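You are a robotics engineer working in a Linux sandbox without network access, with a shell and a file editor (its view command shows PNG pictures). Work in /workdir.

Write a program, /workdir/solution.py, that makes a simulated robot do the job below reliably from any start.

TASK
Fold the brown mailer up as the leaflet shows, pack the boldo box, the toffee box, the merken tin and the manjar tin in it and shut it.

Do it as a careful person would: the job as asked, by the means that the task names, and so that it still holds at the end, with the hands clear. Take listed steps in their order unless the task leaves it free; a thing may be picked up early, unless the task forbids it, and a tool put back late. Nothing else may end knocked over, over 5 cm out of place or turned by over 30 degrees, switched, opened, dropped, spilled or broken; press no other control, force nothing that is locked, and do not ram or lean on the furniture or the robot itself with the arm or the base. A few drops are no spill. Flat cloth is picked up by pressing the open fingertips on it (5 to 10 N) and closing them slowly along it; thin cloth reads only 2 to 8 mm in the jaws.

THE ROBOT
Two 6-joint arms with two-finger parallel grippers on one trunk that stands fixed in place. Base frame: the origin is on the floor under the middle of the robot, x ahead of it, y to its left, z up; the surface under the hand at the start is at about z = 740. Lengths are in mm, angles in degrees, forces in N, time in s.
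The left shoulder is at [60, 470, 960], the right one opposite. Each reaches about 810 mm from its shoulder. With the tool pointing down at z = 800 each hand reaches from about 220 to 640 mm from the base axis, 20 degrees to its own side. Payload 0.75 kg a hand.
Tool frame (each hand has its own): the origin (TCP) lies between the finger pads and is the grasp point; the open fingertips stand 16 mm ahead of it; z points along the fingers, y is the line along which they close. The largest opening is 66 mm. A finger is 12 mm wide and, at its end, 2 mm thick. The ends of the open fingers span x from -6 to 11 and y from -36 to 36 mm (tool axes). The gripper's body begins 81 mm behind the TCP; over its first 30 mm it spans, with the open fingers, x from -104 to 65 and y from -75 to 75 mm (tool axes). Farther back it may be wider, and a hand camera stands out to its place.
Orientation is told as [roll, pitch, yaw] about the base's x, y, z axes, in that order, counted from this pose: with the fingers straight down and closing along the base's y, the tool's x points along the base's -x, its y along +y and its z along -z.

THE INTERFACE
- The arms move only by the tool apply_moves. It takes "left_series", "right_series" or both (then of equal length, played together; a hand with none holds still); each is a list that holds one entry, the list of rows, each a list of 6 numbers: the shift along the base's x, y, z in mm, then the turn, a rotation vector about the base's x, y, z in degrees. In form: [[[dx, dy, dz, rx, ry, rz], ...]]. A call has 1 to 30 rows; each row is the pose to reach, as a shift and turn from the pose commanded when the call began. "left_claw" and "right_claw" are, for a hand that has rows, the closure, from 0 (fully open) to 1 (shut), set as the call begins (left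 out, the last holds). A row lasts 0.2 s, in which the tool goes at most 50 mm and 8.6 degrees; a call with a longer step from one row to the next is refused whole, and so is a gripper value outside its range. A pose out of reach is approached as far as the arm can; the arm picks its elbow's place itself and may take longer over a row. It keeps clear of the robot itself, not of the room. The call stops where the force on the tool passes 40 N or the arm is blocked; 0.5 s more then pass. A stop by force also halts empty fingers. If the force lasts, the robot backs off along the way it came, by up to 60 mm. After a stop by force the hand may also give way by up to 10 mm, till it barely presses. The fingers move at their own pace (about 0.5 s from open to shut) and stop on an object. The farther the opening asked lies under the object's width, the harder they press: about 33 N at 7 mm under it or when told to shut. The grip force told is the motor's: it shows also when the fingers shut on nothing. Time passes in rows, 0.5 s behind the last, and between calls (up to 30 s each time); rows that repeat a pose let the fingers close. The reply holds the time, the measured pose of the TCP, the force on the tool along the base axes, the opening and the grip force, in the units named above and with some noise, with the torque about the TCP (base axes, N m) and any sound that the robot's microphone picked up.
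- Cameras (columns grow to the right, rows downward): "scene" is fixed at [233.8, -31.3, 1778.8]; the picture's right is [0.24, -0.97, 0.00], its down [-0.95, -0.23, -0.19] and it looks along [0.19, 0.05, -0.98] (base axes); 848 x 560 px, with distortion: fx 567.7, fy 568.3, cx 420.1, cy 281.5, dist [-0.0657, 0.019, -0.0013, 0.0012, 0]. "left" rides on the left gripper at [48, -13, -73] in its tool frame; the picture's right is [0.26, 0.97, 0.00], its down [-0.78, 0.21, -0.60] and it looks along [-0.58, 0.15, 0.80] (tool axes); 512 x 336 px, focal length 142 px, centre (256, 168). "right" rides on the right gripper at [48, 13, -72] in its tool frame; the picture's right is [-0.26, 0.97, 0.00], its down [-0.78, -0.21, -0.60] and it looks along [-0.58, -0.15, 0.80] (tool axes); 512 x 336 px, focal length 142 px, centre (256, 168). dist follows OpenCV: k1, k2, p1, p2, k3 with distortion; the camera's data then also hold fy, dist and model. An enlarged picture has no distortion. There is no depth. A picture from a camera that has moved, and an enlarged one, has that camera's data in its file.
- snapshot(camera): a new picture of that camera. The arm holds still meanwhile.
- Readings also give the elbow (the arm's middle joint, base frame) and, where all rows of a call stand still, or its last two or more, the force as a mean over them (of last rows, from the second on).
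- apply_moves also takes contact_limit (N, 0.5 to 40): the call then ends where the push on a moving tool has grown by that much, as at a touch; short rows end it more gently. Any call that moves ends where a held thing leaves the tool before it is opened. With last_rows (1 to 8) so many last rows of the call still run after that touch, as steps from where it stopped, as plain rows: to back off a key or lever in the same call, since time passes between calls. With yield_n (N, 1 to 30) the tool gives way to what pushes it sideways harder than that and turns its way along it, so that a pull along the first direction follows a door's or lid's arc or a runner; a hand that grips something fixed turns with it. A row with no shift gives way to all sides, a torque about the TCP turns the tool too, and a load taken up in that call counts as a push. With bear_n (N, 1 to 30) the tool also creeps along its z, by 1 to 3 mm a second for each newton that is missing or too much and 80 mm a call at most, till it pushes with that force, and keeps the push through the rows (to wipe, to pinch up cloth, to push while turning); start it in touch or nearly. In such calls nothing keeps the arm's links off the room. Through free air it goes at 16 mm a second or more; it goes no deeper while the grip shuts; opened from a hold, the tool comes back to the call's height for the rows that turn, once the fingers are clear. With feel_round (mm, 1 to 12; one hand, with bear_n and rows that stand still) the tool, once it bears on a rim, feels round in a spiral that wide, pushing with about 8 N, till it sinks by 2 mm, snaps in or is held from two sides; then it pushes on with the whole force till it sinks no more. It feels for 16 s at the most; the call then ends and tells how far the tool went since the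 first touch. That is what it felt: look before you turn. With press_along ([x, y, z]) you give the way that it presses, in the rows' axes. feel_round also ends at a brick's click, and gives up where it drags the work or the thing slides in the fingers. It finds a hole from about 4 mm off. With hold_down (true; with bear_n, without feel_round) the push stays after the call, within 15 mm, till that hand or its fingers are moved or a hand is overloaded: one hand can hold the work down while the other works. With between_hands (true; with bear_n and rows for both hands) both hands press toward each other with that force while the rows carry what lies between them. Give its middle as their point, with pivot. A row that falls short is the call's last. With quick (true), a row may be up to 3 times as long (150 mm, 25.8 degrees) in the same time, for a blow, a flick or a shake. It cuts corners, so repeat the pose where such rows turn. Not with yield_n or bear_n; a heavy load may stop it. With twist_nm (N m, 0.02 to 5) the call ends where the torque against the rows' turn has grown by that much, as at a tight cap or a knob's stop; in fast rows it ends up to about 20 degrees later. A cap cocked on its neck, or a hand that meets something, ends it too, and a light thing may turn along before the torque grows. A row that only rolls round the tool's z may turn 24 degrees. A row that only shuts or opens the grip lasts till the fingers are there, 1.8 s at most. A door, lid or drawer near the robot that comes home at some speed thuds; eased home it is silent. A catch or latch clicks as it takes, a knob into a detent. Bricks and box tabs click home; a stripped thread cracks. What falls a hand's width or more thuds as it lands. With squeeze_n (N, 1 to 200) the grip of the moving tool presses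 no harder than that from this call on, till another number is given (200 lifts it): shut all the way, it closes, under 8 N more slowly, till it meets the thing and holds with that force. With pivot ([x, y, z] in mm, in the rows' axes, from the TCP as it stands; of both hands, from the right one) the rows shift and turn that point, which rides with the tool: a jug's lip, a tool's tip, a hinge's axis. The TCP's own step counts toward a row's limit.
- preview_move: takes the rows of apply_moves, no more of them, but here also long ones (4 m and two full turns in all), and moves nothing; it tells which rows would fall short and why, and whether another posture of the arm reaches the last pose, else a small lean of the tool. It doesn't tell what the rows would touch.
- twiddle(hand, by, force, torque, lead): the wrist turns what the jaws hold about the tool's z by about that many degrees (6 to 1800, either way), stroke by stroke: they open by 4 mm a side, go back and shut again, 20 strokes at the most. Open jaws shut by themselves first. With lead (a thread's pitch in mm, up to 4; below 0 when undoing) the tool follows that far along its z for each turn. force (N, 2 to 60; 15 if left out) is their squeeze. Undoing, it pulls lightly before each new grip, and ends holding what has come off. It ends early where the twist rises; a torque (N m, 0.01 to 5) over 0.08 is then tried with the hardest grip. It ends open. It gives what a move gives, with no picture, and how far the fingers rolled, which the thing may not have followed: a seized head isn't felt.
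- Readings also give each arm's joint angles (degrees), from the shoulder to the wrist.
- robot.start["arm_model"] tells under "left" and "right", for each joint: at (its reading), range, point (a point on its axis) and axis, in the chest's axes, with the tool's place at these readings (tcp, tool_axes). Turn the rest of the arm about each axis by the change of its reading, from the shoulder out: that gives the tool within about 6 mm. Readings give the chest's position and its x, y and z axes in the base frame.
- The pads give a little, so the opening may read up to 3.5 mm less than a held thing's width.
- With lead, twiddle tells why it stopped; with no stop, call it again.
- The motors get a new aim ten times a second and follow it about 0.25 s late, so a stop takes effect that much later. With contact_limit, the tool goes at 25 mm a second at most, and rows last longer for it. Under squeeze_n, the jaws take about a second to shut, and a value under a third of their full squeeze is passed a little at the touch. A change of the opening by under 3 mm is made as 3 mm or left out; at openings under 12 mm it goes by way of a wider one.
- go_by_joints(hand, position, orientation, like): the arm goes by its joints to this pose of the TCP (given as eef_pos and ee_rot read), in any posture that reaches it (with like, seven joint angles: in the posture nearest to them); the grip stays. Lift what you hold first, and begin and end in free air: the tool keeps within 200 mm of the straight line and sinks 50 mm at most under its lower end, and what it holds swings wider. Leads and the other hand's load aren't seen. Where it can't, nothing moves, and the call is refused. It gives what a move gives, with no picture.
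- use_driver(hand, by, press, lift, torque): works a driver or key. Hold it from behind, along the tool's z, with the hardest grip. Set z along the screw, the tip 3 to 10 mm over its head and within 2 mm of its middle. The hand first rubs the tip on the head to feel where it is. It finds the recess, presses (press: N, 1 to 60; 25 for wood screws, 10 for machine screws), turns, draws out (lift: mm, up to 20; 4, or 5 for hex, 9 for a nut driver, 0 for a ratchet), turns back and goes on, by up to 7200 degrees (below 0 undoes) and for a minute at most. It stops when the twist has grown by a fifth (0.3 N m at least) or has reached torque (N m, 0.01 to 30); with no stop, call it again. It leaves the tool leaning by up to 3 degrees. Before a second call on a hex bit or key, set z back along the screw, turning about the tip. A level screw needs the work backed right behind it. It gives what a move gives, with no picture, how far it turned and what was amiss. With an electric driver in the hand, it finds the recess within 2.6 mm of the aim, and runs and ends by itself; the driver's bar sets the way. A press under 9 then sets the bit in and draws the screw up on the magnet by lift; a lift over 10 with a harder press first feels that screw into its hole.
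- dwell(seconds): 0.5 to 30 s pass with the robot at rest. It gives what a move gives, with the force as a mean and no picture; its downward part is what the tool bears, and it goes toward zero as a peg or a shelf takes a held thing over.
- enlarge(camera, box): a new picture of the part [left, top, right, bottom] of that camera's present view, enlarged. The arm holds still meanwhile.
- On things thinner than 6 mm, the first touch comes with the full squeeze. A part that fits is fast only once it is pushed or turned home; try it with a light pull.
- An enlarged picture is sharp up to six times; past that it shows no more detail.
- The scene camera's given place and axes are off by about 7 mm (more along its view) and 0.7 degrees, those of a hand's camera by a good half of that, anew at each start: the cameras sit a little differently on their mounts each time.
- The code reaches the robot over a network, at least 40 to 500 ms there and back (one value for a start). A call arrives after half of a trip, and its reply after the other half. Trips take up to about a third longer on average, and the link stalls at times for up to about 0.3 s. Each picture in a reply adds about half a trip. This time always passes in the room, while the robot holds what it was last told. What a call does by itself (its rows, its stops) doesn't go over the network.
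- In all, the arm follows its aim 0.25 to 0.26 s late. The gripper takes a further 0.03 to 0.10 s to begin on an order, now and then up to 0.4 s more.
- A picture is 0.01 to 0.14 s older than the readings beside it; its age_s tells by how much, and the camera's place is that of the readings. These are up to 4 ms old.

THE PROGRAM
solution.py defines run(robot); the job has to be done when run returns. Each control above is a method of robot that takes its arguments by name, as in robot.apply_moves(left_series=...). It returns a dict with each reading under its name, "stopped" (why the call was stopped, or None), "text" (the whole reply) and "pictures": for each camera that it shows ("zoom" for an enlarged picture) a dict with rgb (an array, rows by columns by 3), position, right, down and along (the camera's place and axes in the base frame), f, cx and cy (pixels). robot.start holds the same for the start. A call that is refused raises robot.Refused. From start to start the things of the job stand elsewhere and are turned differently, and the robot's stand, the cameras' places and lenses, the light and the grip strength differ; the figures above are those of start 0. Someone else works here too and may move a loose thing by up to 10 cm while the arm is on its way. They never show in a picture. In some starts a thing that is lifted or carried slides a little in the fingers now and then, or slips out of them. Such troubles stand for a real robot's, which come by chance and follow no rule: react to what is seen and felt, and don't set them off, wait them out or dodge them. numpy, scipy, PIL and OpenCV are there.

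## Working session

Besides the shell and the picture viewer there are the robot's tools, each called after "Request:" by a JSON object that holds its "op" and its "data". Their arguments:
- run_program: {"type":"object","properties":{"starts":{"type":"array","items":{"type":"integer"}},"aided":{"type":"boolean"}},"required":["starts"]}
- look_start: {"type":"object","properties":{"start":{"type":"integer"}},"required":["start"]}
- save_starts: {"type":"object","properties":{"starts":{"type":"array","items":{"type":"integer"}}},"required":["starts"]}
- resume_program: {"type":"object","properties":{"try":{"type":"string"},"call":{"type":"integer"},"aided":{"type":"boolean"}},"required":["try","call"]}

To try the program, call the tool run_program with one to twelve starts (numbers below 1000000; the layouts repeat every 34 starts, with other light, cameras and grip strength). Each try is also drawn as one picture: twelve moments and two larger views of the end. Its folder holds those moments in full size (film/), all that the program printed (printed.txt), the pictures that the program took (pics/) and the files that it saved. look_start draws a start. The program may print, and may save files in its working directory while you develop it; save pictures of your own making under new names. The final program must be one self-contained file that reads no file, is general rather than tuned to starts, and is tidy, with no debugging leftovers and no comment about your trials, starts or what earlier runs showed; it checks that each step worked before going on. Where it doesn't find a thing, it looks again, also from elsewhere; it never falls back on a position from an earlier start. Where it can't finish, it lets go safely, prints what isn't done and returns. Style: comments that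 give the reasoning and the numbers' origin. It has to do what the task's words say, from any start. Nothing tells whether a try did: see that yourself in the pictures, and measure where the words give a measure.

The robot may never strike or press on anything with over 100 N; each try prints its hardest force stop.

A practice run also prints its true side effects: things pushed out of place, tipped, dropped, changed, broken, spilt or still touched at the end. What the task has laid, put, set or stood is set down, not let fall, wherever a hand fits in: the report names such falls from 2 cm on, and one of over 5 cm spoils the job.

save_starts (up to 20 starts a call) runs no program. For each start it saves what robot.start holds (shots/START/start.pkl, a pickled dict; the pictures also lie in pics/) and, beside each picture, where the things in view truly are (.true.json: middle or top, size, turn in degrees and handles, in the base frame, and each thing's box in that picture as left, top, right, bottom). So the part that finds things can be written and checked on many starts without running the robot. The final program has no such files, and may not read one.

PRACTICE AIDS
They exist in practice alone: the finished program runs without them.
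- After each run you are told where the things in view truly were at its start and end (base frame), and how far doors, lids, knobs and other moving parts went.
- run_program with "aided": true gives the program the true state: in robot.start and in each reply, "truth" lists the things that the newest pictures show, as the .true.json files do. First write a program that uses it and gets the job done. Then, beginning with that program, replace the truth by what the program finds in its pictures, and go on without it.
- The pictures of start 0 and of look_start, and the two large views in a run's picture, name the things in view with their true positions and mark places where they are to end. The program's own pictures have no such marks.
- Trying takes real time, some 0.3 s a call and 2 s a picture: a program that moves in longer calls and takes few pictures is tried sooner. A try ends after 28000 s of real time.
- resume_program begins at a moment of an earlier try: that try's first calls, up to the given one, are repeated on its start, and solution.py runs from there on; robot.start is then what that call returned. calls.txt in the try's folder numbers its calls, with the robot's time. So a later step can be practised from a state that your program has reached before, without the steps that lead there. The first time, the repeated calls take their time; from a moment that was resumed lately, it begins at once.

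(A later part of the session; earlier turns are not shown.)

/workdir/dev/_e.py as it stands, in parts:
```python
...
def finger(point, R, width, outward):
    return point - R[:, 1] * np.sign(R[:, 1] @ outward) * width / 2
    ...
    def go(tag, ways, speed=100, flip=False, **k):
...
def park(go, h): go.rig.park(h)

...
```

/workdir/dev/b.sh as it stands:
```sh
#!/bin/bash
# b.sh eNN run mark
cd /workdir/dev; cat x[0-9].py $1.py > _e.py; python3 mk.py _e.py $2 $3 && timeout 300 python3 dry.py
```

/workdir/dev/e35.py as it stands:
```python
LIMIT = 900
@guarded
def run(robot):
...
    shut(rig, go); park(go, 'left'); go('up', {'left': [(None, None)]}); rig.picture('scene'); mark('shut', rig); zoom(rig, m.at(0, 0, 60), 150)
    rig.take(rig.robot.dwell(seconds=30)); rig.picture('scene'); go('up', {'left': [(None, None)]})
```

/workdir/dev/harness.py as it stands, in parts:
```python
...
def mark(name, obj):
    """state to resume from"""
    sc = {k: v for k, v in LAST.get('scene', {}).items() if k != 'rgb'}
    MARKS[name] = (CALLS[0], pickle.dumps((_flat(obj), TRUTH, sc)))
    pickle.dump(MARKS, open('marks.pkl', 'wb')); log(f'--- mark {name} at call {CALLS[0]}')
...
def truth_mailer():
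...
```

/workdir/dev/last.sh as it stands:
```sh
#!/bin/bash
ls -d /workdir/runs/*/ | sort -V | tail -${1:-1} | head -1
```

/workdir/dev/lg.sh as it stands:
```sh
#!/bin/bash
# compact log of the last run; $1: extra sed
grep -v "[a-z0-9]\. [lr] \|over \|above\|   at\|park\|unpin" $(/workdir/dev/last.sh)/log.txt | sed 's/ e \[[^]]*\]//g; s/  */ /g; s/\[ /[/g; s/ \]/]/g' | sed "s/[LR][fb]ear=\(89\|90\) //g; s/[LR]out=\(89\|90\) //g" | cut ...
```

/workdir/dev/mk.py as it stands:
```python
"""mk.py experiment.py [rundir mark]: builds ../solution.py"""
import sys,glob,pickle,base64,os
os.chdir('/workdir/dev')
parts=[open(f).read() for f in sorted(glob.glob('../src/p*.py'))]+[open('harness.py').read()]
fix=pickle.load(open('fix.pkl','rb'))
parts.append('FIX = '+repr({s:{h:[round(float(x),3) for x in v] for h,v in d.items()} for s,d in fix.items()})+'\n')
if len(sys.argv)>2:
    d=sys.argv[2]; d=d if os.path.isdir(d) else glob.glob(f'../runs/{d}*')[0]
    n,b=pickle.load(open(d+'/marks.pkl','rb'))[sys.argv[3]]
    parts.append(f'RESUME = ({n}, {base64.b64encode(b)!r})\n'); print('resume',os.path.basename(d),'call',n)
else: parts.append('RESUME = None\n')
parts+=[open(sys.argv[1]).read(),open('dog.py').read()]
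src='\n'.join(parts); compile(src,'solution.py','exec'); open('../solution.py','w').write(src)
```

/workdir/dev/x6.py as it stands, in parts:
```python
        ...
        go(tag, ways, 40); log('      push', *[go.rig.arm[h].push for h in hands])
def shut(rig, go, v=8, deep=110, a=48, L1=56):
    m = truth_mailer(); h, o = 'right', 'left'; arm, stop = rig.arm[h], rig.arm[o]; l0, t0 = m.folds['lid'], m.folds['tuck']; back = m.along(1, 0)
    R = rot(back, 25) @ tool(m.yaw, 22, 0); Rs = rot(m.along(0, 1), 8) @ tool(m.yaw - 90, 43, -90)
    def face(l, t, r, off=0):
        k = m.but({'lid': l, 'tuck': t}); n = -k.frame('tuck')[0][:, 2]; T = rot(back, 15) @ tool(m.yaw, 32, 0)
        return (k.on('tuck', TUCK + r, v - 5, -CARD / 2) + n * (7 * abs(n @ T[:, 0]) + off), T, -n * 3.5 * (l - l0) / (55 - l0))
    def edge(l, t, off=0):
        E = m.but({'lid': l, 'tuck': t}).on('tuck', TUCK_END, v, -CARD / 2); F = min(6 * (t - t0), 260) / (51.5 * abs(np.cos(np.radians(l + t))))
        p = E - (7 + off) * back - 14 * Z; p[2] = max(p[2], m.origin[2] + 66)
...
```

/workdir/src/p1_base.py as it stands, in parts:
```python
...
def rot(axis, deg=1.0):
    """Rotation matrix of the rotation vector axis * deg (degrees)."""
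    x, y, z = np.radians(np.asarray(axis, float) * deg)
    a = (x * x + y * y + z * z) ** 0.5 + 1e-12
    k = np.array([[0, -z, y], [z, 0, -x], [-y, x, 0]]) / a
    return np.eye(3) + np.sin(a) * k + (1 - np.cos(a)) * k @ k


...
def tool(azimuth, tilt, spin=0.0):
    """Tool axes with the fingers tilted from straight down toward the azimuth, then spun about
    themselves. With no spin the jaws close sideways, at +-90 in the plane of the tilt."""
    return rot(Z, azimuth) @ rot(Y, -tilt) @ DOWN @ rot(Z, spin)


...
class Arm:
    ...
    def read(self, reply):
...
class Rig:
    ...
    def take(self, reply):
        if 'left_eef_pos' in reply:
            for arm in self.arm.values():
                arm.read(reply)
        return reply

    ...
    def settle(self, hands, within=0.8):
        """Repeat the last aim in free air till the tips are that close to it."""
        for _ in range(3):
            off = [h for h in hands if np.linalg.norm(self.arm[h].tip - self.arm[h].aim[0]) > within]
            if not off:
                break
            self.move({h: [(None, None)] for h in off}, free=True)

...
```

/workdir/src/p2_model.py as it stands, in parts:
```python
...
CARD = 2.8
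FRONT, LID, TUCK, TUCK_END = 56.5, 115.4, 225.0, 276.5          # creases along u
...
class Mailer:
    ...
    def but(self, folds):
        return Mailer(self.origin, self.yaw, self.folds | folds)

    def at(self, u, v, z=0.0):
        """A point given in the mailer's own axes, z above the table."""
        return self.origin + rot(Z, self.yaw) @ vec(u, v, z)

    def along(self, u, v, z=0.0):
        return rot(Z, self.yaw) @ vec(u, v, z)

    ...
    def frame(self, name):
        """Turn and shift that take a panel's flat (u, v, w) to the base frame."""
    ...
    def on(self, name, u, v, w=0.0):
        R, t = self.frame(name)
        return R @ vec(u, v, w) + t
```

```bash
cd /workdir; dev/lg.sh | tail -75;  grep "bend\|enter\|stop\|off\|lid r" $(dev/last.sh)/log.txt | cut -c1-140
```

```text
[560] lid r [-46.7 2.4 116.] F [1 3 6] w0 | [407.5 0.] -0.9 0 f=90 b=91 lid=56 tuck=62 Ltop=84 Lin=95 Lwing=88 Rtop=81 Rin=98 Rwing=91
[568] stop l [14.1 3. 89.7] F [5 -3 4] w0 | [407.5 0.] -0.9 0 f=90 b=91 lid=58 tuck=62 Ltop=84 Lin=95 Lwing=88 Rtop=81 Rin=98 Rwing=91
[570] off r [-102.5 8.6 90.7] F [1 1 5] w0 l [12.9 4.5 87.] F [3 -2 4] w0 | [407.5 0.] -0.9 0 f=90 b=91 lid=61 tuck=60 Ltop=84 Lin=95 Lwing=88 Rtop=81 Rin=98 Rwing=91
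[572] off l [18.6 3.9 94.2] F [2 0 -5] w0 | [407.5 0.] -0.9 0 f=90 b=91 lid=51 tuck=60 Ltop=84 Lin=95 Lwing=88 Rtop=81 Rin=98 Rwing=91
 push [0. -1.2 -1.3]
[574] off l [21. 6.7 89.5] F [1 1 5] w0 | [407.5 0.] -0.9 0 f=90 b=91 lid=55 tuck=60 Ltop=84 Lin=95 Lwing=88 Rtop=81 Rin=98 Rwing=91
 push [-0. -1. -2.9]
[576] bend r [-68.8 8.6 70.4] F [-9 -9 4] w0 l [16.6 8. 84.5] F [2 0 3] w0 | [404.5 0.] -0.9 0 f=90 b=91 lid=62 tuck=91 Ltop=84 Lin=95 Lwing=88 Rtop=81 Rin=98 Rwing=91
[578] bend r [-67.5 5.3 68.9] F [-10 -10 3] w0 l [-4. 5.3 90.2] F [4 -3 -5] w0 | [425.2 -1.8] -2.4 0 f=90 b=91 lid=65 tuck=90 Ltop=84 Lin=95 Lwing=88 Rtop=81 Rin=98 Rwing=91
[580] bend r [-71.6 3.9 65.9] F [0 3 5] w0 l [-4.5 4.3 91.8] F [2 -2 -5] w0 | [426.5 -1.9] -2.6 0 f=90 b=91 lid=65 tuck=87 Ltop=84 Lin=95 Lwing=88 Rtop=81 Rin=98 Rwing=91
 push [3.4 0.3 -1.7] [-0.7 -1.3 -4.3]
[582] bend r [-76.4 5. 65.3] F [-3 -5 4] w0 l [-4.9 4.6 91.7] F [0 1 0] w0 | [429.1 -1.8] -3.5 0 f=90 b=91 lid=64 tuck=82 Ltop=84 Lin=95 Lwing=88 Rtop=81 Rin=98 Rwing=91
 push [3. 1.9 -2.2] [0.6 -1.6 -4.9]
--- mark bent at call 582
[584] enter r [-78.6 6. 65.1] F [-2 -3 5] w0 l [-8.7 5.3 83.4] F [5 -2 4] w0 | [429.1 -1.1] -3.4 0 f=90 b=91 lid=71 tuck=69 Ltop=84 Lin=95 Lwing=88 Rtop=81 Rin=98 Rwing=91
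[586] enter r [-76.8 5.7 66.] F [6 10 -7] w0 l [-11.7 5.7 72.7] F [5 -3 5] w0 | [427.5 -1.] -3.1 0 f=90 b=91 lid=80 tuck=60 Ltop=84 Lin=95 Lwing=88 Rtop=81 Rin=98 Rwing=91
[588] loose r [-106.7 -33.9 134.] F [5 11 -4] w0 | [427.2 -1.] -3.1 0 f=90 b=91 lid=81 tuck=60 Ltop=84 Lin=95 Lwing=88 Rtop=81 Rin=98 Rwing=91
[591] press l [-12.4 6.2 67.] F [3 -2 8] w0 | [426.5 -1.] -3.1 0 f=90 b=91 lid=85 tuck=57 Ltop=84 Lin=95 Lwing=88 Rtop=81 Rin=98 Rwing=91
[593] press l [-12.7 6.3 64.7] F [-3 1 17] w0 | [426.8 -1.] -3.1 0 f=91 b=91 lid=86 tuck=47 Ltop=84 Lin=95 Lwing=88 Rtop=81 Rin=98 Rwing=91
[596] held l [-12.6 6.3 64.1] F [-3 0 17] w0 | [427. -1.] -2.9 0 f=91 b=91 lid=87 tuck=42 Ltop=85 Lin=95 Lwing=88 Rtop=81 Rin=98 Rwing=91
[597] up l [8.3 147.3 175.3] F [13 -6 -5] w0 | [427. -1.] -2.9 0 f=91 b=91 lid=54 tuck=48 Ltop=85 Lin=95 Lwing=88 Rtop=81 Rin=98 Rwing=91
[599] up l [-99. 217.6 271.1] F [10 -4 2] w0 | [427. -1.] -2.9 0 f=91 b=91 lid=54 tuck=48 Ltop=85 Lin=95 Lwing=88 Rtop=81 Rin=98 Rwing=91
--- mark shut at call 600
[604] up l [-100.9 218.2 271.4] F [2 -1 -1] w0 | [427. -1.] -3.0 0 f=91 b=91 lid=54 tuck=48 Ltop=85 Lin=95 Lwing=88 Rtop=81 Rin=98 Rwing=91
[560] lid r [-46.7   2.4 116. ] e [ 2.2 -0.6 -2.3] F [1 3 6] w0 | [407.5   0. ] -0.9 0 f=90 b=91 lid=56 tuck=62 Lfear=90 Lbear=90 Lout=90 Lt
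[568] stop l [14.1  3.  89.7] e [-4.2 -1.8 -1.7] F [ 5 -3  4] w0 | [407.5   0. ] -0.9 0 f=90 b=91 lid=58 tuck=62 Lfear=90 Lbear=90 Lout=90 L
[570] off r [-102.5    8.6   90.7] e [ 0.3  0.5 -1.7] F [1 1 5] w0 l [12.9  4.5 87. ] e [-5.3 -0.3 -4.4] F [ 3 -2  4] w0 | [407.5   0. ] -0.
[572] off l [18.6  3.9 94.2] e [ 0.4 -1.1  2.8] F [ 2  0 -5] w0 | [407.5   0. ] -0.9 0 f=90 b=91 lid=51 tuck=60 Lfear=90 Lbear=90 Lout=90 Lt
[574] off l [21.   6.7 89.5] e [ 2.8  1.8 -1.9] F [1 1 5] w0 | [407.5   0. ] -0.9 0 f=90 b=91 lid=55 tuck=60 Lfear=90 Lbear=90 Lout=90 Ltop=
[576] bend r [-68.8   8.6  70.4] e [4.6 0.4 3.5] F [-9 -9  4] w0 l [16.6  8.  84.5] e [-4.6  3.2 -6.9] F [2 0 3] w0 | [404.5   0. ] -0.9 0 f
[578] bend r [-67.5   5.3  68.9] e [ 6.8 -2.6  2.9] F [-10 -10   3] w0 l [-4.   5.3 90.2] e [-4.4 -1.  -1.2] F [ 4 -3 -5] w0 | [425.2  -1.8]
[580] bend r [-71.6   3.9  65.9] e [ 4.  -3.7 -0.1] F [0 3 5] w0 l [-4.5  4.3 91.8] e [-3.7 -2.1  0.4] F [ 2 -2 -5] w0 | [426.5  -1.9] -2.6 
[582] bend r [-76.4   5.   65.3] e [ 2.  -1.2 -0.7] F [-3 -5  4] w0 l [-4.9  4.6 91.7] e [-1.3 -1.6  0.4] F [0 1 0] w0 | [429.1  -1.8] -3.5 
[584] enter r [-78.6   6.   65.1] e [-0.1  0.6 -0.9] F [-2 -3  5] w0 l [-8.7  5.3 83.4] e [-0.2 -0.1 -0.9] F [ 5 -2  4] w0 | [429.1  -1.1] -
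[586] enter r [-76.8   5.7  66. ] e [ 3.  -0.2  0. ] F [ 6 10 -7] w0 l [-11.7   5.7  72.7] e [-1.4  0.6 -3.7] F [ 5 -3  5] w0 | [427.5  -1. 
```

```bash
cd /workdir/dev
python3 - <<'E'
s=open('x6.py').read(); s=s[:s.index('def shut')]
s+='''def shut(rig, go, r=34, v=8, deep=110, tau=14):
    m = truth_mailer(); h, o = 'right', 'left'; arm, stop = rig.arm[h], rig.arm[o]; l0, t0 = m.folds['lid'], m.folds['tuck']; back = m.along(1, 0)
    def axes(pitch): return rot(m.along(0, -1), pitch) @ tool(m.yaw + 90, tau, 0)
    def pose(l, t, off=0):
        k = m.but({'lid': l, 'tuck': t}); Q = k.frame('tuck')[0]; n = -Q[:, 2]; L = TUCK - LID
        R = axes(np.interp(l + t, (80, 165, 175), (-15, 18, 15)))
        Fn = min(5 * (t - t0), 230) / r; Ft = (min(5.5 * (l - l0), 2.7 * l) - Fn * (r + L * np.cos(np.radians(t)))) / (L * np.sin(np.radians(t)))
        return (finger(k.on('tuck', TUCK + r, v, -CARD / 2) + n * (7 * abs(n @ R[:, 0]) + off), R, 66, -back), R, -Fn * n + Ft * Q[:, 0])
    p = pose(l0, t0, 10)
    go('over', {h: [(p[0] + m.along(-20, -70, 25), p[1]), p]}, 150, claw={h: 0}, free=[h], squeeze_n=200); rig.settle([h])
    go('lid', {h: [pose(l0 + x * (50 - l0), t0 + x * 11) for x in np.linspace(0, 1, 5)]}, 40)
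    Rs = rot(m.along(0, 1), 5) @ tool(m.yaw - 90, 30, -90); S = m.at(FRONT + 1.4 + 14, -10, 46)
    go('over', {o: [(S + m.along(20, 100, 110), Rs), (S + 12 * back, Rs)]}, 150, claw={o: 1}, free=[o], squeeze_n=200); rig.settle([o])
    go('stop', {o: [(S, Rs)]}, 30)
    def both(steps):
        way = [pose(*k) for k in steps]
        return {h: way, o: [(S, Rs, -max(0, p[2] @ back - 1) * back) for p in way]}
    go('bend', both([(51, t0 + 20), (52, 90)]), 30)
    go('bend', both([(53, 100), (54, deep)]), 30)
    mark('bent', rig)
    go('enter', both([(62, deep - 2)]), 30)
    go('enter', both([(68, deep - 4)]), 30)
    def top(l, f, a, pitch, up=0): R = axes(pitch); return (finger(m.but({'lid': l}).on('lid', LID + a, v, -CARD / 2) + (1.5 + up) * Z, R, 66, back), R, -f * Z)
    go('loose', {h: [top(73, 4, 53, 10)], o: [(S, Rs)]}, 30)
    go('away', {o: [(S + 8 * back, None), (S + m.along(20, 100, 110), None)]}, 100); park(go, o)
    go('press', {h: [top(82, 5, 58, 0)]}, 30)
    go('press', {h: [top(90, 8, 62, -8), top(90, 15, 62, -8)]}, 30)
    rig.take(rig.robot.dwell(seconds=30)); go('held', {h: [top(90, 15, 62, -8)]})
    go('up', {h: [top(90, 0, 62, -8), top(90, 0, 62, -8, 80), (top(90, 0, 62, -8, 110)[0] + m.along(0, -120), None)]}, 60)
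'''
open('x6.py','w').write(s)
E
sed -i "s/park(go, 'left'); go/park(go, 'right'); go/" e35.py; WATCH=back,outer,top,front ./b.sh e35 081 tuck
```

```text
resume 081_start23 call 551
EXC e
    rows = self.plan(ways, speed)
  File "solution.py", line 244, in plan
    raise Failed(f'the {h} hand cannot reach {np.round(pose[0])}')
sol.Failed: the right hand cannot reach [416. -14. 922.]

    raise Failed(f'the {h} hand cannot reach {np.round(pose[0])}')
sol.Failed: the right hand cannot reach [416. -14. 922.]


[]
```

```bash
cd /workdir; ls dev src; cat dev/x6.py; cat dev/e35.py; cat dev/b.sh
```

```text
dev:
_e.py
_t.py
_u.py
an1.py
an2.py
an3.py
an4.py
an5.py
an6.py
b.sh
cal_off.py
dog.py
dry.py
e1.py
e10.py
e11.py
e12.py
e13.py
e14.py
e15.py
e16.py
e17.py
e18.py
e19.py
e2.py
e20.py
e21.py
e22.py
e23.py
e24.py
e25.py
e26.py
e27.py
e28.py
e29.py
e3.py
e30.py
e31.py
e32.py
e33.py
e34.py
e35.py
e4.py
e5.py
e6.py
e7.py
e8.py
e9.py
fix.pkl
fric.pkl
handpic.py
harness.py
ikpart.py
kin.py
lab.py
last.sh
lg.sh
mk.py
mont.py
off.py
plan.py
truevsread.pkl
vis0.py
x0.py
x1.py
x2.py
x3.py
x4.py
x5.py
x6.py

src:
p1_base.py
p2_model.py
GOODS = {'boldo box': (1, 42, 30, 3, 51, 12), 'toffee box': (1, 40, 22, -10, 3, 8), 'manjar tin': (-1, 50, 30, 25, -47, 25), 'merken tin': (-1, 42, 30, -27, -49, 0)}
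def pack(rig, go, name):
    s, w, H, u, v, lead = GOODS[name]; h = HAND[s]; arm = rig.arm[h]; m = truth_mailer(); t = TRUTH[name]
    R1 = sidetool(m, s, 0, lead); z = H - 14
    yaws = [t['yaw'] - m.yaw + k for k in (-360, -180, 0, 180, 360)] if 'box' in name else [s * -30, 0, s * 30, -s * 60]
    P0 = vec(*t['centre'][:2], 740 + z); P1 = m.at(u, v, CARD + z)
    q1 = arm.posture(P1, R1, False); opts = []
    for y in yaws:
        q = arm.posture(P0, rot(Z, y) @ R1, False)
        if q is not None and arm.posture(P0 + 90 * Z, rot(Z, y) @ R1, False) is not None: opts.append((abs(q[5] - q1[5]), y))
    R0 = rot(Z, min(opts)[1]) @ R1
    go('over', {h: [(P0 + 90 * Z, R0), (P0 + 30 * Z, R0)]}, 150, claw={h: 0}, free=[h], squeeze_n=200); rig.settle([h])
    go('down', {h: [(P0, R0)]}, 80, free=[h]); rig.settle([h])
    go('grip', {h: [(P0, R0)]}, claw={h: 1}, hold=5)
    go('lift', {h: [(P0 + 85 * Z, R0)]}, 100)
    via = m.at(-25, s * 240, 100); rig.swing(h, arm.posture(via, R1, False))
    go('above2', {h: [(P1 + 80 * Z, R1), (P1 + 35 * Z, R1)]}, 100, free=[h]); rig.settle([h])
    go('set', {h: [(P1, R1), (P1, R1, -3 * Z)]}, 50)
    go('open', {h: [(P1, R1)]}, claw={h: 1 - (w + 4) / 66}, hold=4)
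    go('up', {h: [(P1 + 70 * Z, R1), (via, R1)]}, 150)
    rig.picture('scene'); log('   ', name, m.own(np.array(TRUTH[name]['centre'])), TRUTH[name]['yaw'] - m.yaw, TRUTH[name]['tilt'])
def tuckpose(m, s, th, tau=17, v=35, r=14, back=0, spin=0):
    k = m.but({'tuck': th}); Q, t = k.frame('tuck'); R = rot(m.along(0, -1), m.folds['back'] + m.folds['lid'] + th - 90) @ tool(m.yaw - 90 * s, tau, spin)
    return (k.on('tuck', TUCK + r, s * v) - back * R[:, 2], R)
def holdtuck(rig, go, s, F=8, **k):
    m = truth_mailer(); h = HAND[s]; p = lambda back=0: tuckpose(m, s, m.folds['tuck'], back=back, **k)
    go('over', {h: [(p(20)[0] + m.along(0, s * 130), p()[1]), (p(12)[0] + m.along(0, s * 75), p()[1])]}, 150, claw={h: 1 - 36 / 66}, free=[h], squeeze_n=200)
    go('down', {h: [p()]}, 80, free=[h]); rig.settle([h])
    go('grip', {h: [p()]}, claw={h: 1}, hold=4)
    go('grip', {h: [(*p(), -F * Z)]})
    return m
def letgo(rig, go, s, w=36, side=True):
    h = HAND[s]; a = rig.arm[h]
    go('letgo', {h: [(a.aim[0], None)]}); go('letgo', {h: [(a.tip, None)]}, claw={h: 1 - w / 66}, hold=3)
    out = truth_mailer().along(0, s); go('letgo', {h: [(a.tip - 15 * a.R[:, 2] + 50 * out, None), (a.tip - 20 * a.R[:, 2] + 130 * out, None)] if side else [(a.tip - 55 * a.R[:, 2], None), (a.tip - 55 * a.R[:, 2] + 130 * out, None)]})
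def wingpush(rig, go, s, top=145, wait=29, az=(22, -15), rad=37, tilt=62):
    m = truth_mailer(); h = HAND[s]; name = f'{h} wing'; a0 = m.folds[name]
    def pose(al, off=0, back=0):
        k = m.but({name: al}); Q, t = k.frame(name); n = -Q[:, 2]
        R = tool(m.yaw - s * (90 + np.interp(al, (0, 140), az)), tilt, 0)
        return (k.on(name, 178, s * (WING + rad), -CARD / 2) + n * (7 * abs(n @ R[:, 0]) + 2 * abs(n @ R[:, 1]) + off) - back * R[:, 2], R)
    go('over', {h: [pose(a0, 10, 80), pose(a0, 10, 45)]}, 200, claw={h: 1}, free=[h])
    go('near', {h: [pose(a0, 8)]}, 60, free=[h])
    al = a0
    for t in (45, 90, top):
        go(f'wing{t}', {h: [pose(x) for x in np.linspace(al, t, 5)]}, 50); al = t
    rig.take(rig.robot.dwell(seconds=wait)); go('held', {h: [pose(al)]})
    go('back', {h: [pose(x) for x in np.linspace(al, 85, 6)] + [pose(75, 4)]}, 120)
    go('out', {h: [pose(75, 4, 100)]}, 120)
def tuckroll(rig, go, s, m, top=105, lid=42, wait=10, **k):
    h = HAND[s]; th = 0
    for t in (30, 70, top):
        go(f'tuck{t}', {h: [(*tuckpose(m, s, x, **k), -8 * Z) for x in np.linspace(th, t, 5)]}, 60); th = t
    rig.take(rig.robot.dwell(seconds=wait)); go('held', {h: [(None, None, -8 * Z)]})
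    for t in (1 / 3, 2 / 3, 1):
        go('lid', {h: [(*tuckpose(m.but({'lid': x * lid}), s, top - x * (lid + 12), **k), -10 * Z) for x in np.linspace(t - 1 / 3, t, 4)]}, 50)
    rig.take(rig.robot.dwell(seconds=wait))
    go('back', {h: [(*tuckpose(m.but({'lid': x}), s, top - lid - 12, **k), -5 * Z) for x in np.linspace(lid, 0.6 * lid, 4)]}, 50)
    letgo(rig, go, s, side=False)
def trim(go, tag, hands, n=3, tol=1.5, most=14):
    for _ in range(n):
        ways = {}
        for h in hands:
            a = go.rig.arm[h]; miss = a.aim[0] - a.tip; J = a.chain(a.q)[2][:3]; C = J @ np.diag(a.GIVE) @ np.degrees(J.T) / 1000
            push = a.push + (np.linalg.solve(C + 0.3 * np.eye(3), miss) if np.linalg.norm(miss) > tol else 0); ways[h] = [(None, None, push * min(1, most / np.linalg.norm(push + 1e-9)))]
        if all(np.linalg.norm(go.rig.arm[h].aim[0] - go.rig.arm[h].tip) < tol for h in hands): break
        go(tag, ways, 40); log('      push', *[go.rig.arm[h].push for h in hands])
def shut(rig, go, r=34, v=8, deep=110, tau=14):
    m = truth_mailer(); h, o = 'right', 'left'; arm, stop = rig.arm[h], rig.arm[o]; l0, t0 = m.folds['lid'], m.folds['tuck']; back = m.along(1, 0)
    def axes(pitch): return rot(m.along(0, -1), pitch) @ tool(m.yaw + 90, tau, 0)
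    def pose(l, t, off=0):
        k = m.but({'lid': l, 'tuck': t}); Q = k.frame('tuck')[0]; n = -Q[:, 2]; L = TUCK - LID
        R = axes(np.interp(l + t, (80, 165, 175), (-15, 18, 15)))
        Fn = min(5 * (t - t0), 230) / r; Ft = (min(5.5 * (l - l0), 2.7 * l) - Fn * (r + L * np.cos(np.radians(t)))) / (L * np.sin(np.radians(t)))
        return (finger(k.on('tuck', TUCK + r, v, -CARD / 2) + n * (7 * abs(n @ R[:, 0]) + off), R, 66, -back), R, -Fn * n + Ft * Q[:, 0])
    p = pose(l0, t0, 10)
    go('over', {h: [(p[0] + m.along(-20, -70, 25), p[1]), p]}, 150, claw={h: 0}, free=[h], squeeze_n=200); rig.settle([h])
    go('lid', {h: [pose(l0 + x * (50 - l0), t0 + x * 11) for x in np.linspace(0, 1, 5)]}, 40)
    Rs = rot(m.along(0, 1), 5) @ tool(m.yaw - 90, 30, -90); S = m.at(FRONT + 1.4 + 14, -10, 46)
    go('over', {o: [(S + m.along(20, 100, 110), Rs), (S + 12 * back, Rs)]}, 150, claw={o: 1}, free=[o], squeeze_n=200); rig.settle([o])
    go('stop', {o: [(S, Rs)]}, 30)
    def both(steps):
        way = [pose(*k) for k in steps]
        return {h: way, o: [(S, Rs, -max(0, p[2] @ back - 1) * back) for p in way]}
    go('bend', both([(51, t0 + 20), (52, 90)]), 30)
    go('bend', both([(53, 100), (54, deep)]), 30)
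    mark('bent', rig)
    go('enter', both([(62, deep - 2)]), 30)
    go('enter', both([(68, deep - 4)]), 30)
    def top(l, f, a, pitch, up=0): R = axes(pitch); return (finger(m.but({'lid': l}).on('lid', LID + a, v, -CARD / 2) + (1.5 + up) * Z, R, 66, back), R, -f * Z)
    go('loose', {h: [top(73, 4, 53, 10)], o: [(S, Rs)]}, 30)
    go('away', {o: [(S + 8 * back, None), (S + m.along(20, 100, 110), None)]}, 100); park(go, o)
    go('press', {h: [top(82, 5, 58, 0)]}, 30)
    go('press', {h: [top(90, 8, 62, -8), top(90, 15, 62, -8)]}, 30)
    rig.take(rig.robot.dwell(seconds=30)); go('held', {h: [top(90, 15, 62, -8)]})
    go('up', {h: [top(90, 0, 62, -8), top(90, 0, 62, -8, 80), (top(90, 0, 62, -8, 110)[0] + m.along(0, -120), None)]}, 60)
LIMIT = 900
@guarded
def run(robot):
    rig = restore(robot); go = mover(rig); rig.picture('scene'); m = truth_mailer()
    SNAP.update(['stop', 'off', 'lid', 'bend', 'enter', 'loose', 'press', 'held'])
    shut(rig, go); park(go, 'right'); go('up', {'left': [(None, None)]}); rig.picture('scene'); mark('shut', rig); zoom(rig, m.at(0, 0, 60), 150)
    rig.take(rig.robot.dwell(seconds=30)); rig.picture('scene'); go('up', {'left': [(None, None)]})
#!/bin/bash
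# b.sh eNN run mark
cd /workdir/dev; cat x[0-9].py $1.py > _e.py; python3 mk.py _e.py $2 $3 && timeout 300 python3 dry.py
```

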